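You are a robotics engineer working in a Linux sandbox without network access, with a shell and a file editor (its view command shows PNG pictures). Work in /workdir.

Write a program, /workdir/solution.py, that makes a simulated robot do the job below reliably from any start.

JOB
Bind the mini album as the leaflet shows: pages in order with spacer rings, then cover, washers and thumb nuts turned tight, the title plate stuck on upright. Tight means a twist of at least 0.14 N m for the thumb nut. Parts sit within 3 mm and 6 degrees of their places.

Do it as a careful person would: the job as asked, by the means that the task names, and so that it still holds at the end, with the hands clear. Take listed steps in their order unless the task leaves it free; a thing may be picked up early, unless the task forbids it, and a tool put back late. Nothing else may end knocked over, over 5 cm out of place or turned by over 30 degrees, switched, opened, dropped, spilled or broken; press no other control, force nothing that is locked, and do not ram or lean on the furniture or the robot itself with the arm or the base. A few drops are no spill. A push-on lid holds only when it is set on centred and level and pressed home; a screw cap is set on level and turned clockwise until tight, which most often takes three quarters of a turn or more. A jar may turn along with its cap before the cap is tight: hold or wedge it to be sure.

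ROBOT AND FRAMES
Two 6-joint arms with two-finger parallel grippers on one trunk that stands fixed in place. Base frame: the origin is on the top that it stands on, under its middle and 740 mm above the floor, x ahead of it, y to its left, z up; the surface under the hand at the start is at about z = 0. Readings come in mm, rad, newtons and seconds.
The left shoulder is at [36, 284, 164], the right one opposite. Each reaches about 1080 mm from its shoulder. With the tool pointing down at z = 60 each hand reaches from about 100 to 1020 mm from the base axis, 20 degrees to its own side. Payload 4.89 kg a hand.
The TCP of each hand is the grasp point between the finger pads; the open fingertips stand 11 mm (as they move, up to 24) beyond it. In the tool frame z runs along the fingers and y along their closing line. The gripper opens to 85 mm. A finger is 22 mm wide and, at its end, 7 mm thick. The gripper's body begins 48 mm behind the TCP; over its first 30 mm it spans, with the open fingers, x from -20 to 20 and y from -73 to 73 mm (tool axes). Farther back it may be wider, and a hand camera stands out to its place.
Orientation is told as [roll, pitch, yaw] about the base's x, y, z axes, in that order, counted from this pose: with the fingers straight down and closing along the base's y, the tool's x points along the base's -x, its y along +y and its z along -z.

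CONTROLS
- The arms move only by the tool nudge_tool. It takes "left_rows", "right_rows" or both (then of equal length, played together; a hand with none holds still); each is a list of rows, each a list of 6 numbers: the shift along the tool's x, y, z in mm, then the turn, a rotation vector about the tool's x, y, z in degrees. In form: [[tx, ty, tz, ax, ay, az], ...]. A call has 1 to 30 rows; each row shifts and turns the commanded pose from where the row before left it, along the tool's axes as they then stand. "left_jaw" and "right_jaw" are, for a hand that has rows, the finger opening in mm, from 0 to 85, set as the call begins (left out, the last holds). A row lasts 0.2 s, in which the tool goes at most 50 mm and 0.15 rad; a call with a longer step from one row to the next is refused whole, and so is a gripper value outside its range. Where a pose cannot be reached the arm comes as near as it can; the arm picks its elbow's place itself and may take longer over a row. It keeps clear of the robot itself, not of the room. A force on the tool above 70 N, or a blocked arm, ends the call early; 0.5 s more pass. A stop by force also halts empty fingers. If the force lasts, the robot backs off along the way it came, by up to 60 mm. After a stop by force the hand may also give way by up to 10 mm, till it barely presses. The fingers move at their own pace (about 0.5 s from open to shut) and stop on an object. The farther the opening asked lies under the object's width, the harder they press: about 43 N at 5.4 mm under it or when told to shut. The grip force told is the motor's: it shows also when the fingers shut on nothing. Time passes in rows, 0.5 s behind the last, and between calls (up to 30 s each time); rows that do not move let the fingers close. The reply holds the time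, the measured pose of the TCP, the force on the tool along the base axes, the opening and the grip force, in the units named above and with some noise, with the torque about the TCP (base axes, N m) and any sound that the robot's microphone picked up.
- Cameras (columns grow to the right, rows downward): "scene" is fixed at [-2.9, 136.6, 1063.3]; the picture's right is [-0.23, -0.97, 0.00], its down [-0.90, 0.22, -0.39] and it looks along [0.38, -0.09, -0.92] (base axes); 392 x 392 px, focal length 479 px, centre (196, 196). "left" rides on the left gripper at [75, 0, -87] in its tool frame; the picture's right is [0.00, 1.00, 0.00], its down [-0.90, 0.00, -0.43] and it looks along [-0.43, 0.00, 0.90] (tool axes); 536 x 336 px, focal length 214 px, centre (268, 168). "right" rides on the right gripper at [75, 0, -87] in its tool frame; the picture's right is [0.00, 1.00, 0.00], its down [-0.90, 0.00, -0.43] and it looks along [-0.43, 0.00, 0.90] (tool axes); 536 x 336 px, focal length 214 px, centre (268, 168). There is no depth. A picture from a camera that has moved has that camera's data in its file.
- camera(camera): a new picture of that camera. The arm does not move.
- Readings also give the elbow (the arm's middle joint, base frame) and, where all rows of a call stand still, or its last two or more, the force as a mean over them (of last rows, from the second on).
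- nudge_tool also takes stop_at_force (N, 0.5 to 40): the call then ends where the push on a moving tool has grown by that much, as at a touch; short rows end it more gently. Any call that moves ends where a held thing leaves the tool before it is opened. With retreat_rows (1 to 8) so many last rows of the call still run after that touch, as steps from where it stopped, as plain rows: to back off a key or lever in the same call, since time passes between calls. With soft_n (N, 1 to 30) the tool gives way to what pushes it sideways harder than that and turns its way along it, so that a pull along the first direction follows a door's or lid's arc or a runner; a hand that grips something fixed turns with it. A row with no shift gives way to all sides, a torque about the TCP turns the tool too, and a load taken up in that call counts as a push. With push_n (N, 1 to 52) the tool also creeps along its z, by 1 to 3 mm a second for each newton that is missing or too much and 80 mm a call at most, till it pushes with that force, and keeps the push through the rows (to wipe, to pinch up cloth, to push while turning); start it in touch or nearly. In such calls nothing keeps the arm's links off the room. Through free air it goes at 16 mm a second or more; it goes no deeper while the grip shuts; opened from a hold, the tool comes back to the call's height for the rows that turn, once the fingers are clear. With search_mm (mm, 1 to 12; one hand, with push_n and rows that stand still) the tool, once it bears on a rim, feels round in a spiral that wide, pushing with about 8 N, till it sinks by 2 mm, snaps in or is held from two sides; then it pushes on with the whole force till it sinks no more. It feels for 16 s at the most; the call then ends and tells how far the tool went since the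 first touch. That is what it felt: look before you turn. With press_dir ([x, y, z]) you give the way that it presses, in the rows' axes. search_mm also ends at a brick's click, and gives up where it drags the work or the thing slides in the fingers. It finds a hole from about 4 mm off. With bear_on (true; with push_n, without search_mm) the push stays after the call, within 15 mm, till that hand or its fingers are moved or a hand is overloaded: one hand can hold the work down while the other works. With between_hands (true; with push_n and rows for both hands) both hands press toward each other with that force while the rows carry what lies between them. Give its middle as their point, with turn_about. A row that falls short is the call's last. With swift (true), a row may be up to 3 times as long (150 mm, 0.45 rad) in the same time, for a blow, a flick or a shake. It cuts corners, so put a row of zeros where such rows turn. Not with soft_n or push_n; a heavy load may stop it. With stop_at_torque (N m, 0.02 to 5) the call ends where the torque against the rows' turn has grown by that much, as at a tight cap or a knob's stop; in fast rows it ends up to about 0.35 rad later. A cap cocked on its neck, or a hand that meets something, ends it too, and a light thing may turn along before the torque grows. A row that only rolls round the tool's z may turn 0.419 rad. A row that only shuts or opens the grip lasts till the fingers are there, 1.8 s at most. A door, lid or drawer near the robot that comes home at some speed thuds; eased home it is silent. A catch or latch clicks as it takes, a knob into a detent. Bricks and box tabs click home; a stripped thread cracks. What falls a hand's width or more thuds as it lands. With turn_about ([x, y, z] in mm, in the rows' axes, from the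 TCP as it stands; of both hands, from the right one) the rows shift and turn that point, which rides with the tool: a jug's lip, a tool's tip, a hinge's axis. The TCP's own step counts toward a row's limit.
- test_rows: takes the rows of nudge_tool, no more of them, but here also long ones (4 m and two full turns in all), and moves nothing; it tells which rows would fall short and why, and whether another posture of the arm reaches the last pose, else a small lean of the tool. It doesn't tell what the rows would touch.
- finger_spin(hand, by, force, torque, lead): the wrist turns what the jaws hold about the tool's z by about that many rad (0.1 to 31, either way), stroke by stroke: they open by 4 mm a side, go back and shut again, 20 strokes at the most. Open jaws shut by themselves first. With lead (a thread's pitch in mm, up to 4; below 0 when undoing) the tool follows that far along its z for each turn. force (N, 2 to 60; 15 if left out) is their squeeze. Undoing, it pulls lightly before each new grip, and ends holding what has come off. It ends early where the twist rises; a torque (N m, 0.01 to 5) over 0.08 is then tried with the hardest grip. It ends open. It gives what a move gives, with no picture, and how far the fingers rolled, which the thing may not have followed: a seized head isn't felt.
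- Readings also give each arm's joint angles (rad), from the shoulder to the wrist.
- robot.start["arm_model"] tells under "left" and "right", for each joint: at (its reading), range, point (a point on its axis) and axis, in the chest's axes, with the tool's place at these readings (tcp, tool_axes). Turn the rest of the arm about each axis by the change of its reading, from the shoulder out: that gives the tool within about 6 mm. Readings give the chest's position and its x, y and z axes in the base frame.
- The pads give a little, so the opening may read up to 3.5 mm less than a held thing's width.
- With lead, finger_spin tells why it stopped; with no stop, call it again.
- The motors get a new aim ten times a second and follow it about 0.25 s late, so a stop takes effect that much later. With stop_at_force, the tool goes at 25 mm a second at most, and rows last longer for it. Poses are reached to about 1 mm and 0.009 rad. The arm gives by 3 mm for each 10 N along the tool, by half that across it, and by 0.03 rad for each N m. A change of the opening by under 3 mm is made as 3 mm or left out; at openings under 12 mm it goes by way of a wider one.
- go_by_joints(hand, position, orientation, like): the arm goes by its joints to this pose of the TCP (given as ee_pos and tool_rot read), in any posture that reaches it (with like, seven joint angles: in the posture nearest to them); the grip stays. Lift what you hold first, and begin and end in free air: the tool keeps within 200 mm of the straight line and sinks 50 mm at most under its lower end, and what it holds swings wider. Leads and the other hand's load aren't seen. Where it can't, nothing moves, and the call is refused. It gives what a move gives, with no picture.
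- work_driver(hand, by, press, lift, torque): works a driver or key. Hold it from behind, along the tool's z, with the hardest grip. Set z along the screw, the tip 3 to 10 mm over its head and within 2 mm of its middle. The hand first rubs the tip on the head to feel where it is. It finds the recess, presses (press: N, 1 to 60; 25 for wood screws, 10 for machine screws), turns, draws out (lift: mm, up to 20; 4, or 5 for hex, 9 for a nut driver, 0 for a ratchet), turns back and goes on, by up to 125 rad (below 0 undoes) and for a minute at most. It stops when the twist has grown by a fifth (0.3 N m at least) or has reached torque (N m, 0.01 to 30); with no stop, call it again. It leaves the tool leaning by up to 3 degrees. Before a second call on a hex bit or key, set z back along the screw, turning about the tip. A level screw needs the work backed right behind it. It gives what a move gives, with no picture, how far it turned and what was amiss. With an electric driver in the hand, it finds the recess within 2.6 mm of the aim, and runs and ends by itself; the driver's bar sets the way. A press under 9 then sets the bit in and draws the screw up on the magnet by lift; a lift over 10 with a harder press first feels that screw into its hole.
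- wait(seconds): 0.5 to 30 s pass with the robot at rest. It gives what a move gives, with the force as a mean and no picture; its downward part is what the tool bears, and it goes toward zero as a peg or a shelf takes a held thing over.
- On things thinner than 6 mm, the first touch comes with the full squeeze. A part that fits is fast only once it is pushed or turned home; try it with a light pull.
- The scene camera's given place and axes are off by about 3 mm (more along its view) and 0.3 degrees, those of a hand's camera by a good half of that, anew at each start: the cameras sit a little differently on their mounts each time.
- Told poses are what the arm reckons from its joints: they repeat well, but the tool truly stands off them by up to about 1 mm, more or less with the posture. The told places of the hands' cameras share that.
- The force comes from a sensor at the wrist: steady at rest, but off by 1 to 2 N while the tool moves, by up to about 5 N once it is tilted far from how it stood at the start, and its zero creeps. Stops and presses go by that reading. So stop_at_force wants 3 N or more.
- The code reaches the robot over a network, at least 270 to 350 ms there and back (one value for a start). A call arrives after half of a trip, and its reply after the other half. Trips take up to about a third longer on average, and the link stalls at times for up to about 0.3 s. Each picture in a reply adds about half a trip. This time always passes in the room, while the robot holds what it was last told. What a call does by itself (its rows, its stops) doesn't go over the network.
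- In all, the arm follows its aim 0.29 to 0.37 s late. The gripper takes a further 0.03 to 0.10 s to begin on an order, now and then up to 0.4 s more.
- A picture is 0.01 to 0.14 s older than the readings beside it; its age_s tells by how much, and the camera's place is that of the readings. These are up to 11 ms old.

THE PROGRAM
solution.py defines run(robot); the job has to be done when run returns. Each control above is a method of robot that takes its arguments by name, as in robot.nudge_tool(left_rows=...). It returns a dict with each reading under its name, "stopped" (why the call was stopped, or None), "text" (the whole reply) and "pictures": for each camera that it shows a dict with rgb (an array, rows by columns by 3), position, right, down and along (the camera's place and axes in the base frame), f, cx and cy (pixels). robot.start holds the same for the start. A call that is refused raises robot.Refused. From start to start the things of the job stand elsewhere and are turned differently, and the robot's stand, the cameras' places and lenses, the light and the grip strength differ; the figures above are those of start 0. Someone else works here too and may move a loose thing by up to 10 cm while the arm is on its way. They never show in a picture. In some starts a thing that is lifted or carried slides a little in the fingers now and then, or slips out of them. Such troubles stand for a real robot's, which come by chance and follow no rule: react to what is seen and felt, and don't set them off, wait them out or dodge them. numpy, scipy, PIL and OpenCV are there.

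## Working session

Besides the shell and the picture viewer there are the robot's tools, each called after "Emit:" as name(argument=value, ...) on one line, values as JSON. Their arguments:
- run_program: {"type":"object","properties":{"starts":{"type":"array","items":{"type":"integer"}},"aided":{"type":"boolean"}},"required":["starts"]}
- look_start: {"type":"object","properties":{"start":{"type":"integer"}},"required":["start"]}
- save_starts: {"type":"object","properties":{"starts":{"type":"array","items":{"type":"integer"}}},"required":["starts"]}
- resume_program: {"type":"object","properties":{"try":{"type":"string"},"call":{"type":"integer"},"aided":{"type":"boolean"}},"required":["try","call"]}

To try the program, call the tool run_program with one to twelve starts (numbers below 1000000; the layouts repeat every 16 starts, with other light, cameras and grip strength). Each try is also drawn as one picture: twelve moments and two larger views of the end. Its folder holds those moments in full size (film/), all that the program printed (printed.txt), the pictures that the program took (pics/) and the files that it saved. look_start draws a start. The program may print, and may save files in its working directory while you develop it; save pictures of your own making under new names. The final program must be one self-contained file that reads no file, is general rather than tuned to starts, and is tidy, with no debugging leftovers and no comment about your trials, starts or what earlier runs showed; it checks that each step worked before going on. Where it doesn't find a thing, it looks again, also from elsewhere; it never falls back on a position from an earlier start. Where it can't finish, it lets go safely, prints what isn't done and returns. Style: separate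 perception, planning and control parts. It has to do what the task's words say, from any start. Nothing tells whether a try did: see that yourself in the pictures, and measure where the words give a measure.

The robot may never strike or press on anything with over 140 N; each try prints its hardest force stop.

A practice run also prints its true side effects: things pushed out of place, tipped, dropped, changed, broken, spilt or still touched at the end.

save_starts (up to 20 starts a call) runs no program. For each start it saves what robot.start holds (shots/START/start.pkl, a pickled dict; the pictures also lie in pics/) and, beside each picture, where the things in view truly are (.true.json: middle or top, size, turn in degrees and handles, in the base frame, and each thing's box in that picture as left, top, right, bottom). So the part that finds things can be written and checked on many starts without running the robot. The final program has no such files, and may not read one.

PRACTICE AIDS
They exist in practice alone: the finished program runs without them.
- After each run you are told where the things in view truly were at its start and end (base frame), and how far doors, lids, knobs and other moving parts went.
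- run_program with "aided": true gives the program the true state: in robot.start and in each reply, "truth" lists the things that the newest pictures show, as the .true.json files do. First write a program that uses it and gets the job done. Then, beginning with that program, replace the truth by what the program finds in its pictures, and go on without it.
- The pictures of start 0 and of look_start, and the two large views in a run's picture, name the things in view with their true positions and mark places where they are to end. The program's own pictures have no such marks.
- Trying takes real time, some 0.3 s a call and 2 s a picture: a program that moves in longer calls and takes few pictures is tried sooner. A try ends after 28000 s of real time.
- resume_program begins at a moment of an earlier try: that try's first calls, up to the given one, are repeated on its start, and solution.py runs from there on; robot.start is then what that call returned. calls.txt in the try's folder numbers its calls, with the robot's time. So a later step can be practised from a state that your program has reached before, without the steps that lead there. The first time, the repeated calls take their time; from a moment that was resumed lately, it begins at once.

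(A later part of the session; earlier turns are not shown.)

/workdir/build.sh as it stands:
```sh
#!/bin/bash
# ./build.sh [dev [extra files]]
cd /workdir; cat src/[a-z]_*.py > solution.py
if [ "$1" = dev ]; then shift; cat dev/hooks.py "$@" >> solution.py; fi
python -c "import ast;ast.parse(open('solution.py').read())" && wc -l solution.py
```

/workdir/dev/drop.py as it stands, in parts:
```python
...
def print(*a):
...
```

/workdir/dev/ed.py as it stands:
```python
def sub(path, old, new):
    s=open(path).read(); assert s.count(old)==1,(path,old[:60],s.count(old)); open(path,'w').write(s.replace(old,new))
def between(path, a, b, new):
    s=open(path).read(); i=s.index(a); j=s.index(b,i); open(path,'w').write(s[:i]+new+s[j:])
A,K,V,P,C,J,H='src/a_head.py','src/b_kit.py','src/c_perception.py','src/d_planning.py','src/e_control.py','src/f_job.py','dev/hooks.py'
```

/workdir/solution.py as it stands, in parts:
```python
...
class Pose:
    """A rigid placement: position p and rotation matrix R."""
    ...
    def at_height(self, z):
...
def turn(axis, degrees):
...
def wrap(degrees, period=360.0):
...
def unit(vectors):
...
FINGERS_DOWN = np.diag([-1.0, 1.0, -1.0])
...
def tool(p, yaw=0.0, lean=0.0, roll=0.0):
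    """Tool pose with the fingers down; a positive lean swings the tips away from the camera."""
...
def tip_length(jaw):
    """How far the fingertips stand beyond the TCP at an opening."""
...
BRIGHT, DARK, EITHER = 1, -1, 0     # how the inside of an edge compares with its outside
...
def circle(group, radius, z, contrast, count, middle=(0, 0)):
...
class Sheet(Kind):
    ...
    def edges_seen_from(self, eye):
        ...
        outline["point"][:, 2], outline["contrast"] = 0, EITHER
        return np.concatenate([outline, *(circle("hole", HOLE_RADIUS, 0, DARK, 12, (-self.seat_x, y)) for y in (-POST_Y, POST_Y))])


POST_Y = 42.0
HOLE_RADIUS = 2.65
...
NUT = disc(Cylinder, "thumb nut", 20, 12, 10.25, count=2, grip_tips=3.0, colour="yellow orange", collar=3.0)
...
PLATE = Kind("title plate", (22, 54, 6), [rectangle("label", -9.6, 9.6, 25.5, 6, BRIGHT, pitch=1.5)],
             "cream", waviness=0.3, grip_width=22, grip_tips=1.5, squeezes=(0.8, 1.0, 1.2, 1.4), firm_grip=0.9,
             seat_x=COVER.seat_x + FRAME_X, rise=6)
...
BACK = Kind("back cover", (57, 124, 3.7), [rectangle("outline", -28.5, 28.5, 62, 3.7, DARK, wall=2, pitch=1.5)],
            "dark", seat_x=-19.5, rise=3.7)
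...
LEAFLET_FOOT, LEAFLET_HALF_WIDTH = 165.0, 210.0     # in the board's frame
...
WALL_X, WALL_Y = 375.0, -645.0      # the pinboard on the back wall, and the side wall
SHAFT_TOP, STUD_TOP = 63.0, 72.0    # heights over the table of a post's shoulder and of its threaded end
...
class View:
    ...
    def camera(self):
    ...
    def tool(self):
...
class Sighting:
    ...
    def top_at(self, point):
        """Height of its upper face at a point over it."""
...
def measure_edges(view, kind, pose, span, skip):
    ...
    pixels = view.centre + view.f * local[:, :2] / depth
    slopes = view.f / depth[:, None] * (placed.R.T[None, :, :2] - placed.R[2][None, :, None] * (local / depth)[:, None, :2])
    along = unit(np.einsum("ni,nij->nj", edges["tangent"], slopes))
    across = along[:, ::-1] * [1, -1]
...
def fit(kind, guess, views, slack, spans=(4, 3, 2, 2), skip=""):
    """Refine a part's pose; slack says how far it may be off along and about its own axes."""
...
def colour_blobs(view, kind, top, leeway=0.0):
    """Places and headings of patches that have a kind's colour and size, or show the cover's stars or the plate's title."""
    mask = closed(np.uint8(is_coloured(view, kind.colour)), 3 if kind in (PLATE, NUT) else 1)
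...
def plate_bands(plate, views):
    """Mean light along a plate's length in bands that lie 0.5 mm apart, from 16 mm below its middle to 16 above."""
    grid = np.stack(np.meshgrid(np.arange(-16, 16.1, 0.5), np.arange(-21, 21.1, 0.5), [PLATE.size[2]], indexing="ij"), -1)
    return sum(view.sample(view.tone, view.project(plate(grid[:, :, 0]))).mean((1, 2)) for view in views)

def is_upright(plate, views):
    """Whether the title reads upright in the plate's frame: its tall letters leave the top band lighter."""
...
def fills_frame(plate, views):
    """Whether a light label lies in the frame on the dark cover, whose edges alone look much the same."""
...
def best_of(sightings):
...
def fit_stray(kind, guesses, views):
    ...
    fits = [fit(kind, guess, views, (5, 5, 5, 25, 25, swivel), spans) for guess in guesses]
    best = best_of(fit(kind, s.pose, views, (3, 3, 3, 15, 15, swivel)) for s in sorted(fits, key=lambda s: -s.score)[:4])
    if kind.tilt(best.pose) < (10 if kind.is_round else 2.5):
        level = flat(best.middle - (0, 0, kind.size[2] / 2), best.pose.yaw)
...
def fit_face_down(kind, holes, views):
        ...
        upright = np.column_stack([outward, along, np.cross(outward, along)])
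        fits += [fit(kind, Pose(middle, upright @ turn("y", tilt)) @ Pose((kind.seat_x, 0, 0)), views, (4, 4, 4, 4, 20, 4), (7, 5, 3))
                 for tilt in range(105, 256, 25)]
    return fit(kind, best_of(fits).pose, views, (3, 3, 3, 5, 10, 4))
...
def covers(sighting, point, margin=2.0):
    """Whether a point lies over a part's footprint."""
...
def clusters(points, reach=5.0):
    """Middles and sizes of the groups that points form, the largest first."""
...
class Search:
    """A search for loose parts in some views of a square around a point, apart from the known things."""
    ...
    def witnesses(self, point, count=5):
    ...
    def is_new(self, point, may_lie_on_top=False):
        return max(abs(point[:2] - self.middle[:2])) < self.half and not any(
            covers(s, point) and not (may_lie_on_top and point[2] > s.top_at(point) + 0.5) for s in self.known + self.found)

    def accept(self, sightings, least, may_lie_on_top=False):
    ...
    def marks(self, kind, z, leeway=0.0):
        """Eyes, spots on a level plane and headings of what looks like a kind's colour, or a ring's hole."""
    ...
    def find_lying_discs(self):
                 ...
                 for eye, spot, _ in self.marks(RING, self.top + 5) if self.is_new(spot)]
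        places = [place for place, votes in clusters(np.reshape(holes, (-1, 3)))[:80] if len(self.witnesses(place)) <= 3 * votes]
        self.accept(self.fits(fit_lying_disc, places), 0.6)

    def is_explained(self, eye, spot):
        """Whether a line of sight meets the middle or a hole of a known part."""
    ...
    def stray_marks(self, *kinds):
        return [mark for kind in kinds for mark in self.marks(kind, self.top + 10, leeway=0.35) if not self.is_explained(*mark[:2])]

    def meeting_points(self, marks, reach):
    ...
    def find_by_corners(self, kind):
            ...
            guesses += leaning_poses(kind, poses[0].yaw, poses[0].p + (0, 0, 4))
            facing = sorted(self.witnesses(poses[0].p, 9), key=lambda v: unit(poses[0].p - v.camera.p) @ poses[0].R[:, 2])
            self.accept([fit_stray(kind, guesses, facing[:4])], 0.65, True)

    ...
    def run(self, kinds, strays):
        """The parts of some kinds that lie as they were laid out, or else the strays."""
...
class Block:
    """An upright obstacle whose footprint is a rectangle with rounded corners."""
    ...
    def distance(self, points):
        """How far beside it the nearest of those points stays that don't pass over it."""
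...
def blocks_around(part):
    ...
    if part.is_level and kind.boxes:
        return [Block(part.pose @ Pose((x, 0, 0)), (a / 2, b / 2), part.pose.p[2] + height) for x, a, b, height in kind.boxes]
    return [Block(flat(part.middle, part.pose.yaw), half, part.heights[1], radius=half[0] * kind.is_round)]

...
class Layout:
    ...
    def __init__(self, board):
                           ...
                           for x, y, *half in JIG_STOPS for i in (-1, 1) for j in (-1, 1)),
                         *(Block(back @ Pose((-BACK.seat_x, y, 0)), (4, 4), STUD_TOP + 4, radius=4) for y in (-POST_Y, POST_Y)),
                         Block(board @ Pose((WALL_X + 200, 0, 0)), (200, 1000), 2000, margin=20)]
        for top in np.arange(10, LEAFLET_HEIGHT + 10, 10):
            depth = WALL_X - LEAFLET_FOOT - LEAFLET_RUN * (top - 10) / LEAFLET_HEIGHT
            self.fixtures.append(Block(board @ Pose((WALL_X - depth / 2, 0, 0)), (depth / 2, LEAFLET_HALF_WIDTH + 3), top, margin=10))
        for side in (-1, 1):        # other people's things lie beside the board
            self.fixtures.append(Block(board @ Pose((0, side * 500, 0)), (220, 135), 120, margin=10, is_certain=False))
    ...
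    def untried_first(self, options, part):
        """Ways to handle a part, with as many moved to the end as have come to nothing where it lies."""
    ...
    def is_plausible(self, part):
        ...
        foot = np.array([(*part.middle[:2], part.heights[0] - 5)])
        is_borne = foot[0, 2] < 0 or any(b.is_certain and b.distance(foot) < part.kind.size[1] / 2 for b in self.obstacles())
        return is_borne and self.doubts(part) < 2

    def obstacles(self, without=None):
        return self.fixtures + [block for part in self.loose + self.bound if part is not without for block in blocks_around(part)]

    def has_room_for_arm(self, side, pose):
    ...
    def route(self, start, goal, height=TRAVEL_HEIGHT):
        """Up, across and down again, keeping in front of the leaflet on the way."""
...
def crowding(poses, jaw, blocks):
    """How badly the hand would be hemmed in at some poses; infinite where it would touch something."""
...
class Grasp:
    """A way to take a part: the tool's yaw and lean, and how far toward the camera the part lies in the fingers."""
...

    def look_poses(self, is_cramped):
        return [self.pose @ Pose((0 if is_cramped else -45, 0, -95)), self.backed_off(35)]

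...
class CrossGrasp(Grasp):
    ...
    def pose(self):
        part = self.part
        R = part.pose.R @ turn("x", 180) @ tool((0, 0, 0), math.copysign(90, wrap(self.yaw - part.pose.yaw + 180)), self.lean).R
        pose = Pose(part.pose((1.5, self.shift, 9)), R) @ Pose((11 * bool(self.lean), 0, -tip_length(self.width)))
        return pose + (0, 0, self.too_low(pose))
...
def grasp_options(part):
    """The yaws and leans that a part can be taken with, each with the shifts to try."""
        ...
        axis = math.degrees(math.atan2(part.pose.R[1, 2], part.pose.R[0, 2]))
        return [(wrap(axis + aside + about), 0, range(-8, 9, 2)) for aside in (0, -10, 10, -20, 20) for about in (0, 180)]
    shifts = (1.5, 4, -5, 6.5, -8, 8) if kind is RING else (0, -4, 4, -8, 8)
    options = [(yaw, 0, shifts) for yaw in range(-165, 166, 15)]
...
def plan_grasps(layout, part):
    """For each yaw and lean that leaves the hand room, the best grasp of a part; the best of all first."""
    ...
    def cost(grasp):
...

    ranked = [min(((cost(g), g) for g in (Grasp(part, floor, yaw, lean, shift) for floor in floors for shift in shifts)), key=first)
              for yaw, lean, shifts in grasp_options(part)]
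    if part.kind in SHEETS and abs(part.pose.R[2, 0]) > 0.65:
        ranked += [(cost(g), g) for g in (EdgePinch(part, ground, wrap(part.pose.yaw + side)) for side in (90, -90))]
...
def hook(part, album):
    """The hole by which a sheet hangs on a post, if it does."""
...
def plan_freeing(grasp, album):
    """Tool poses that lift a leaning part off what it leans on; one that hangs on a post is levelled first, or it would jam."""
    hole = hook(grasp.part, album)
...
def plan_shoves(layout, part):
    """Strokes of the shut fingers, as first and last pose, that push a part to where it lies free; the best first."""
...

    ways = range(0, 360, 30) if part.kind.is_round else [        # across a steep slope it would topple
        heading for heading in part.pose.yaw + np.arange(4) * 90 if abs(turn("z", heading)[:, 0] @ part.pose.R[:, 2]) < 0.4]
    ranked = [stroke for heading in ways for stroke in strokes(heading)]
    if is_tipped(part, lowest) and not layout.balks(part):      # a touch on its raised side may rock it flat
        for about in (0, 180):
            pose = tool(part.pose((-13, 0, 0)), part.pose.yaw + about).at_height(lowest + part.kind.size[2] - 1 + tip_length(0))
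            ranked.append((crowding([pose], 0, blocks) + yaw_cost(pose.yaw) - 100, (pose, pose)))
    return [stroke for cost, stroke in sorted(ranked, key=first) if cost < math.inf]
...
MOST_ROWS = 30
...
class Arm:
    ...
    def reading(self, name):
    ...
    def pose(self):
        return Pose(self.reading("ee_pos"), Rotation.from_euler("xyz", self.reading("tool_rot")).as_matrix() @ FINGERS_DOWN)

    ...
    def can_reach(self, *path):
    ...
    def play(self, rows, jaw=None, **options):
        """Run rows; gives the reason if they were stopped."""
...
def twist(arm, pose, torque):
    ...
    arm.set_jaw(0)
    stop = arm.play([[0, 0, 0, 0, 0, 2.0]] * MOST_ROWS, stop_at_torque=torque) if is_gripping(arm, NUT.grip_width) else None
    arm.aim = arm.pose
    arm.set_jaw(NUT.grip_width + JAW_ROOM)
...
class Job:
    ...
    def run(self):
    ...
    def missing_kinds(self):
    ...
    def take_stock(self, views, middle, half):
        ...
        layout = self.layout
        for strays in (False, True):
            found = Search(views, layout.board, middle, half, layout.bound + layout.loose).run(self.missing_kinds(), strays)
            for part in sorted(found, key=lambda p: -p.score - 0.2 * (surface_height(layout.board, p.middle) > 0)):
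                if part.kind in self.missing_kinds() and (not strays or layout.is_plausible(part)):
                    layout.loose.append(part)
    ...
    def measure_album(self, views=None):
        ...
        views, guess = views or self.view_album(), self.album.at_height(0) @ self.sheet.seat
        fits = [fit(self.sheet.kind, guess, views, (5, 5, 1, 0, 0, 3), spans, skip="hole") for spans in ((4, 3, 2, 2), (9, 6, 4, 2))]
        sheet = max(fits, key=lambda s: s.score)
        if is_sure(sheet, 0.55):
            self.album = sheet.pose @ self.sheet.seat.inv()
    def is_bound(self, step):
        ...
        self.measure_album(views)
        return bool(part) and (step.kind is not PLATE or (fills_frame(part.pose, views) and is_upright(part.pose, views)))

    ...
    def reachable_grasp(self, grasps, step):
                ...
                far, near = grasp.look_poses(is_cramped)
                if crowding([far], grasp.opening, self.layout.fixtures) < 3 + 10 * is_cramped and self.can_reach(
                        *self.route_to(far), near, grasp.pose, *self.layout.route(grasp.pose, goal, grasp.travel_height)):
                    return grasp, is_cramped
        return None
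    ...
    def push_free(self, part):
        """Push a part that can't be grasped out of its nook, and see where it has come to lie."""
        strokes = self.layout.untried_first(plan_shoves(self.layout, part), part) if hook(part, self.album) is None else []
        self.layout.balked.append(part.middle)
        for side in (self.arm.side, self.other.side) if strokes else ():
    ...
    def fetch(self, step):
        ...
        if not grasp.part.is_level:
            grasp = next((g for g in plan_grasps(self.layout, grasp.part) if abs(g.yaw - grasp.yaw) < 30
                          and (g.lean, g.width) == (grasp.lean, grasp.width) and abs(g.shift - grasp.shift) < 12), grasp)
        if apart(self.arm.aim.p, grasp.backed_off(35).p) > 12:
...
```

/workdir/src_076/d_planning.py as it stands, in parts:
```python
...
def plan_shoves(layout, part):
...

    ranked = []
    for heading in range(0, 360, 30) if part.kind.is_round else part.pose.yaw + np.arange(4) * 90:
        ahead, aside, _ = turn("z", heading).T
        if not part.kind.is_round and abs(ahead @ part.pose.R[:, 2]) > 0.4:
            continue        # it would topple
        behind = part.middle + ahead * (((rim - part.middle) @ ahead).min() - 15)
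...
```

```bash
cd /workdir && cp -r src src_086 && cp solution.py dev/sol_086.py && cat > /tmp/wrap.py <<'E'
import sys;sys.path.insert(0,'dev')
from ed import *
sub(K,'''        return np.concatenate([outline, *(circle("hole", HOLE_RADIUS, 0, DARK, 12, (-self.seat_x, y)) for y in (-POST_Y, POST_Y))])''',
'''        return np.concatenate([outline, *(circle("hole", HOLE_RADIUS, 0, DARK, 12, (-self.seat_x, y))
                                          for y in (-POST_Y, POST_Y))])''')
sub(V,'''    slopes = view.f / depth[:, None] * (placed.R.T[None, :, :2] - placed.R[2][None, :, None] * (local / depth)[:, None, :2])''',
'''    slopes = view.f / depth[:, None] * (placed.R.T[None, :, :2]
                                        - placed.R[2][None, :, None] * (local / depth)[:, None, :2])''')
sub(V,'''"""Places and headings of patches that have a kind's colour and size, or show the cover's stars or the plate's title."""''',
'''"""Places and headings of patches of a kind's colour and size, or with the cover's stars or the plate's title."""''')
sub(V,'''    grid = np.stack(np.meshgrid(np.arange(-16, 16.1, 0.5), np.arange(-21, 21.1, 0.5), [PLATE.size[2]], indexing="ij"), -1)''',
'''    grid = np.stack(np.meshgrid(np.arange(-16, 16.1, 0.5), np.arange(-21, 21.1, 0.5), [PLATE.size[2]],
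                                indexing="ij"), -1)''')
sub(V,'''    best = best_of(fit(kind, s.pose, views, (3, 3, 3, 15, 15, swivel)) for s in sorted(fits, key=lambda s: -s.score)[:4])''',
'''    best = best_of(fit(kind, s.pose, views, (3, 3, 3, 15, 15, swivel))
                   for s in sorted(fits, key=lambda s: -s.score)[:4])''')
sub(V,'''        fits += [fit(kind, Pose(middle, upright @ turn("y", tilt)) @ Pose((kind.seat_x, 0, 0)), views, (4, 4, 4, 4, 20, 4), (7, 5, 3))
                 for tilt in range(105, 256, 25)]''',
'''        fits += [fit(kind, Pose(middle, upright @ turn("y", tilt)) @ Pose((kind.seat_x, 0, 0)), views,
                     (4, 4, 4, 4, 20, 4), (7, 5, 3)) for tilt in range(105, 256, 25)]''')
sub(V,'''            covers(s, point) and not (may_lie_on_top and point[2] > s.top_at(point) + 0.5) for s in self.known + self.found)''',
'''            covers(s, point) and not (may_lie_on_top and point[2] > s.top_at(point) + 0.5)
            for s in self.known + self.found)''')
sub(V,'''        places = [place for place, votes in clusters(np.reshape(holes, (-1, 3)))[:80] if len(self.witnesses(place)) <= 3 * votes]''',
'''        places = [place for place, votes in clusters(np.reshape(holes, (-1, 3)))[:80]
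                  if len(self.witnesses(place)) <= 3 * votes]''')
sub(V,'''        return [mark for kind in kinds for mark in self.marks(kind, self.top + 10, leeway=0.35) if not self.is_explained(*mark[:2])]''',
'''        return [mark for kind in kinds for mark in self.marks(kind, self.top + 10, leeway=0.35)
                if not self.is_explained(*mark[:2])]''')
sub(V,'''            facing = sorted(self.witnesses(poses[0].p, 9), key=lambda v: unit(poses[0].p - v.camera.p) @ poses[0].R[:, 2])''',
'''            facing = sorted(self.witnesses(poses[0].p, 9),
                            key=lambda v: unit(poses[0].p - v.camera.p) @ poses[0].R[:, 2])''')
sub(P,'''        return [Block(part.pose @ Pose((x, 0, 0)), (a / 2, b / 2), part.pose.p[2] + height) for x, a, b, height in kind.boxes]''',
'''        return [Block(part.pose @ Pose((x, 0, 0)), (a / 2, b / 2), part.pose.p[2] + height)
                for x, a, b, height in kind.boxes]''')
sub(P,'''                         *(Block(back @ Pose((-BACK.seat_x, y, 0)), (4, 4), STUD_TOP + 4, radius=4) for y in (-POST_Y, POST_Y)),''',
'''                         *(Block(back @ Pose((-BACK.seat_x, y, 0)), (4, 4), STUD_TOP + 4, radius=4)
                           for y in (-POST_Y, POST_Y)),''')
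sub(P,'''            self.fixtures.append(Block(board @ Pose((WALL_X - depth / 2, 0, 0)), (depth / 2, LEAFLET_HALF_WIDTH + 3), top, margin=10))''',
'''            self.fixtures.append(Block(board @ Pose((WALL_X - depth / 2, 0, 0)), (depth / 2, LEAFLET_HALF_WIDTH + 3),
                                       top, margin=10))''')
sub(P,'''        is_borne = foot[0, 2] < 0 or any(b.is_certain and b.distance(foot) < part.kind.size[1] / 2 for b in self.obstacles())''',
'''        is_borne = foot[0, 2] < 0 or any(b.is_certain and b.distance(foot) < part.kind.size[1] / 2
                                         for b in self.obstacles())''')
sub(P,'''        return self.fixtures + [block for part in self.loose + self.bound if part is not without for block in blocks_around(part)]''',
'''        return self.fixtures + [block for part in self.loose + self.bound if part is not without
                                for block in blocks_around(part)]''')
sub(P,'''        R = part.pose.R @ turn("x", 180) @ tool((0, 0, 0), math.copysign(90, wrap(self.yaw - part.pose.yaw + 180)), self.lean).R
''','''        heading = math.copysign(90, wrap(self.yaw - part.pose.yaw + 180))
        R = part.pose.R @ turn("x", 180) @ tool((0, 0, 0), heading, self.lean).R
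''')
sub(P,'''        return [(wrap(axis + aside + about), 0, range(-8, 9, 2)) for aside in (0, -10, 10, -20, 20) for about in (0, 180)]''',
'''        return [(wrap(axis + aside + about), 0, range(-8, 9, 2))
                for aside in (0, -10, 10, -20, 20) for about in (0, 180)]''')
sub(P,'''    ranked = [min(((cost(g), g) for g in (Grasp(part, floor, yaw, lean, shift) for floor in floors for shift in shifts)), key=first)
              for yaw, lean, shifts in grasp_options(part)]
''','''    ranked = []
    for yaw, lean, shifts in grasp_options(part):
        grasps = [Grasp(part, floor, yaw, lean, shift) for floor in floors for shift in shifts]
        ranked.append(min(((cost(g), g) for g in grasps), key=first))
''')
sub(P,'''"""Tool poses that lift a leaning part off what it leans on; one that hangs on a post is levelled first, or it would jam."""''',
'''"""Tool poses that lift a leaning part free; one that hangs on a post is levelled first, or it would jam."""''')
sub(P,'''    ways = range(0, 360, 30) if part.kind.is_round else [        # across a steep slope it would topple
        heading for heading in part.pose.yaw + np.arange(4) * 90 if abs(turn("z", heading)[:, 0] @ part.pose.R[:, 2]) < 0.4]''',
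'''    ways = range(0, 360, 30) if part.kind.is_round else [
        heading for heading in part.pose.yaw + np.arange(4) * 90
        if abs(turn("z", heading)[:, 0] @ part.pose.R[:, 2]) < 0.4]     # across a steep slope it would topple''')
sub(P,'''            pose = tool(part.pose((-13, 0, 0)), part.pose.yaw + about).at_height(lowest + part.kind.size[2] - 1 + tip_length(0))
''','''            height = lowest + part.kind.size[2] - 1 + tip_length(0)
            pose = tool(part.pose((-13, 0, 0)), part.pose.yaw + about).at_height(height)
''')
sub(C,'''        return Pose(self.reading("ee_pos"), Rotation.from_euler("xyz", self.reading("tool_rot")).as_matrix() @ FINGERS_DOWN)''',
'''        R = Rotation.from_euler("xyz", self.reading("tool_rot")).as_matrix()
        return Pose(self.reading("ee_pos"), R @ FINGERS_DOWN)''')
sub(C,'''    stop = arm.play([[0, 0, 0, 0, 0, 2.0]] * MOST_ROWS, stop_at_torque=torque) if is_gripping(arm, NUT.grip_width) else None
''','''    stroke = [[0, 0, 0, 0, 0, 2.0]] * MOST_ROWS
    stop = arm.play(stroke, stop_at_torque=torque) if is_gripping(arm, NUT.grip_width) else None
''')
sub(J,'''        for strays in (False, True):
            found = Search(views, layout.board, middle, half, layout.bound + layout.loose).run(self.missing_kinds(), strays)
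''','''        for strays in (False, True):
            search = Search(views, layout.board, middle, half, layout.bound + layout.loose)
            found = search.run(self.missing_kinds(), strays)
''')
sub(J,'''        fits = [fit(self.sheet.kind, guess, views, (5, 5, 1, 0, 0, 3), spans, skip="hole") for spans in ((4, 3, 2, 2), (9, 6, 4, 2))]
        sheet = max(fits, key=lambda s: s.score)
''','''        sheet = best_of(fit(self.sheet.kind, guess, views, (5, 5, 1, 0, 0, 3), spans, skip="hole")
                        for spans in ((4, 3, 2, 2), (9, 6, 4, 2)))
''')
sub(J,'''        return bool(part) and (step.kind is not PLATE or (fills_frame(part.pose, views) and is_upright(part.pose, views)))''',
'''        if part and step.kind is PLATE:
            return fills_frame(part.pose, views) and is_upright(part.pose, views)
        return bool(part)''')
sub(J,'''                if crowding([far], grasp.opening, self.layout.fixtures) < 3 + 10 * is_cramped and self.can_reach(
                        *self.route_to(far), near, grasp.pose, *self.layout.route(grasp.pose, goal, grasp.travel_height)):
                    return grasp, is_cramped''',
'''                has_room = crowding([far], grasp.opening, self.layout.fixtures) < 3 + 10 * is_cramped
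                onward = self.layout.route(grasp.pose, goal, grasp.travel_height)
                if has_room and self.can_reach(*self.route_to(far), near, grasp.pose, *onward):
                    return grasp, is_cramped''')
sub(J,'''        strokes = self.layout.untried_first(plan_shoves(self.layout, part), part) if hook(part, self.album) is None else []
''','''        is_hooked = hook(part, self.album) is not None
        strokes = [] if is_hooked else self.layout.untried_first(plan_shoves(self.layout, part), part)
''')
sub(J,'''            grasp = next((g for g in plan_grasps(self.layout, grasp.part) if abs(g.yaw - grasp.yaw) < 30
                          and (g.lean, g.width) == (grasp.lean, grasp.width) and abs(g.shift - grasp.shift) < 12), grasp)''',
'''            grasp = next((g for g in plan_grasps(self.layout, grasp.part) if grasp.resembles(g)), grasp)''')
sub(P,'''    def look_poses(self, is_cramped):
        return [self.pose @ Pose((0 if is_cramped''','''    def resembles(self, other):
        return (abs(self.yaw - other.yaw) < 30 and abs(self.shift - other.shift) < 12
                and (self.lean, self.width) == (other.lean, other.width))

    def look_poses(self, is_cramped):
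        return [self.pose @ Pose((0 if is_cramped''')
E
python /tmp/wrap.py && ./build.sh && awk 'length>120' solution.py | wc -l && python - <<'E'
import ast,difflib
a,b=[ast.unparse(ast.parse(open(f).read())).splitlines() for f in ('/workdir/dev/sol_086.py','/workdir/solution.py')]
print('\n'.join(l[:170] for l in difflib.unified_diff(a,b,n=0,lineterm='') if l[0]=='+'))
E
```

```text
2128 solution.py
0
+++ 
+    """Places and headings of patches of a kind's colour and size, or with the cover's stars or the plate's title."""
+    def resembles(self, other):
+        return abs(self.yaw - other.yaw) < 30 and abs(self.shift - other.shift) < 12 and ((self.lean, self.width) == (other.lean, other.width))
+
+        heading = math.copysign(90, wrap(self.yaw - part.pose.yaw + 180))
+        R = part.pose.R @ turn('x', 180) @ tool((0, 0, 0), heading, self.lean).R
+    ranked = []
+    for yaw, lean, shifts in grasp_options(part):
+        grasps = [Grasp(part, floor, yaw, lean, shift) for floor in floors for shift in shifts]
+        ranked.append(min(((cost(g), g) for g in grasps), key=first))
+    """Tool poses that lift a leaning part free; one that hangs on a post is levelled first, or it would jam."""
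+            height = lowest + part.kind.size[2] - 1 + tip_length(0)
+            pose = tool(part.pose((-13, 0, 0)), part.pose.yaw + about).at_height(height)
+        R = Rotation.from_euler('xyz', self.reading('tool_rot')).as_matrix()
+        return Pose(self.reading('ee_pos'), R @ FINGERS_DOWN)
+    stroke = [[0, 0, 0, 0, 0, 2.0]] * MOST_ROWS
+    stop = arm.play(stroke, stop_at_torque=torque) if is_gripping(arm, NUT.grip_width) else None
+            search = Search(views, layout.board, middle, half, layout.bound + layout.loose)
+            found = search.run(self.missing_kinds(), strays)
+        sheet = best_of((fit(self.sheet.kind, guess, views, (5, 5, 1, 0, 0, 3), spans, skip='hole') for spans in ((4, 3, 2, 2), (9, 6, 4, 2))))
+        if part and step.kind is PLATE:
+            return fills_frame(part.pose, views) and is_upright(part.pose, views)
+        return bool(part)
+                has_room = crowding([far], grasp.opening, self.layout.fixtures) < 3 + 10 * is_cramped
+                onward = self.layout.route(grasp.pose, goal, grasp.travel_height)
+                if has_room and self.can_reach(*self.route_to(far), near, grasp.pose, *onward):
+        is_hooked = hook(part, self.album) is not None
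+        strokes = [] if is_hooked else self.layout.untried_first(plan_shoves(self.layout, part), part)
+            grasp = next((g for g in plan_grasps(self.layout, grasp.part) if grasp.resembles(g)), grasp)
```

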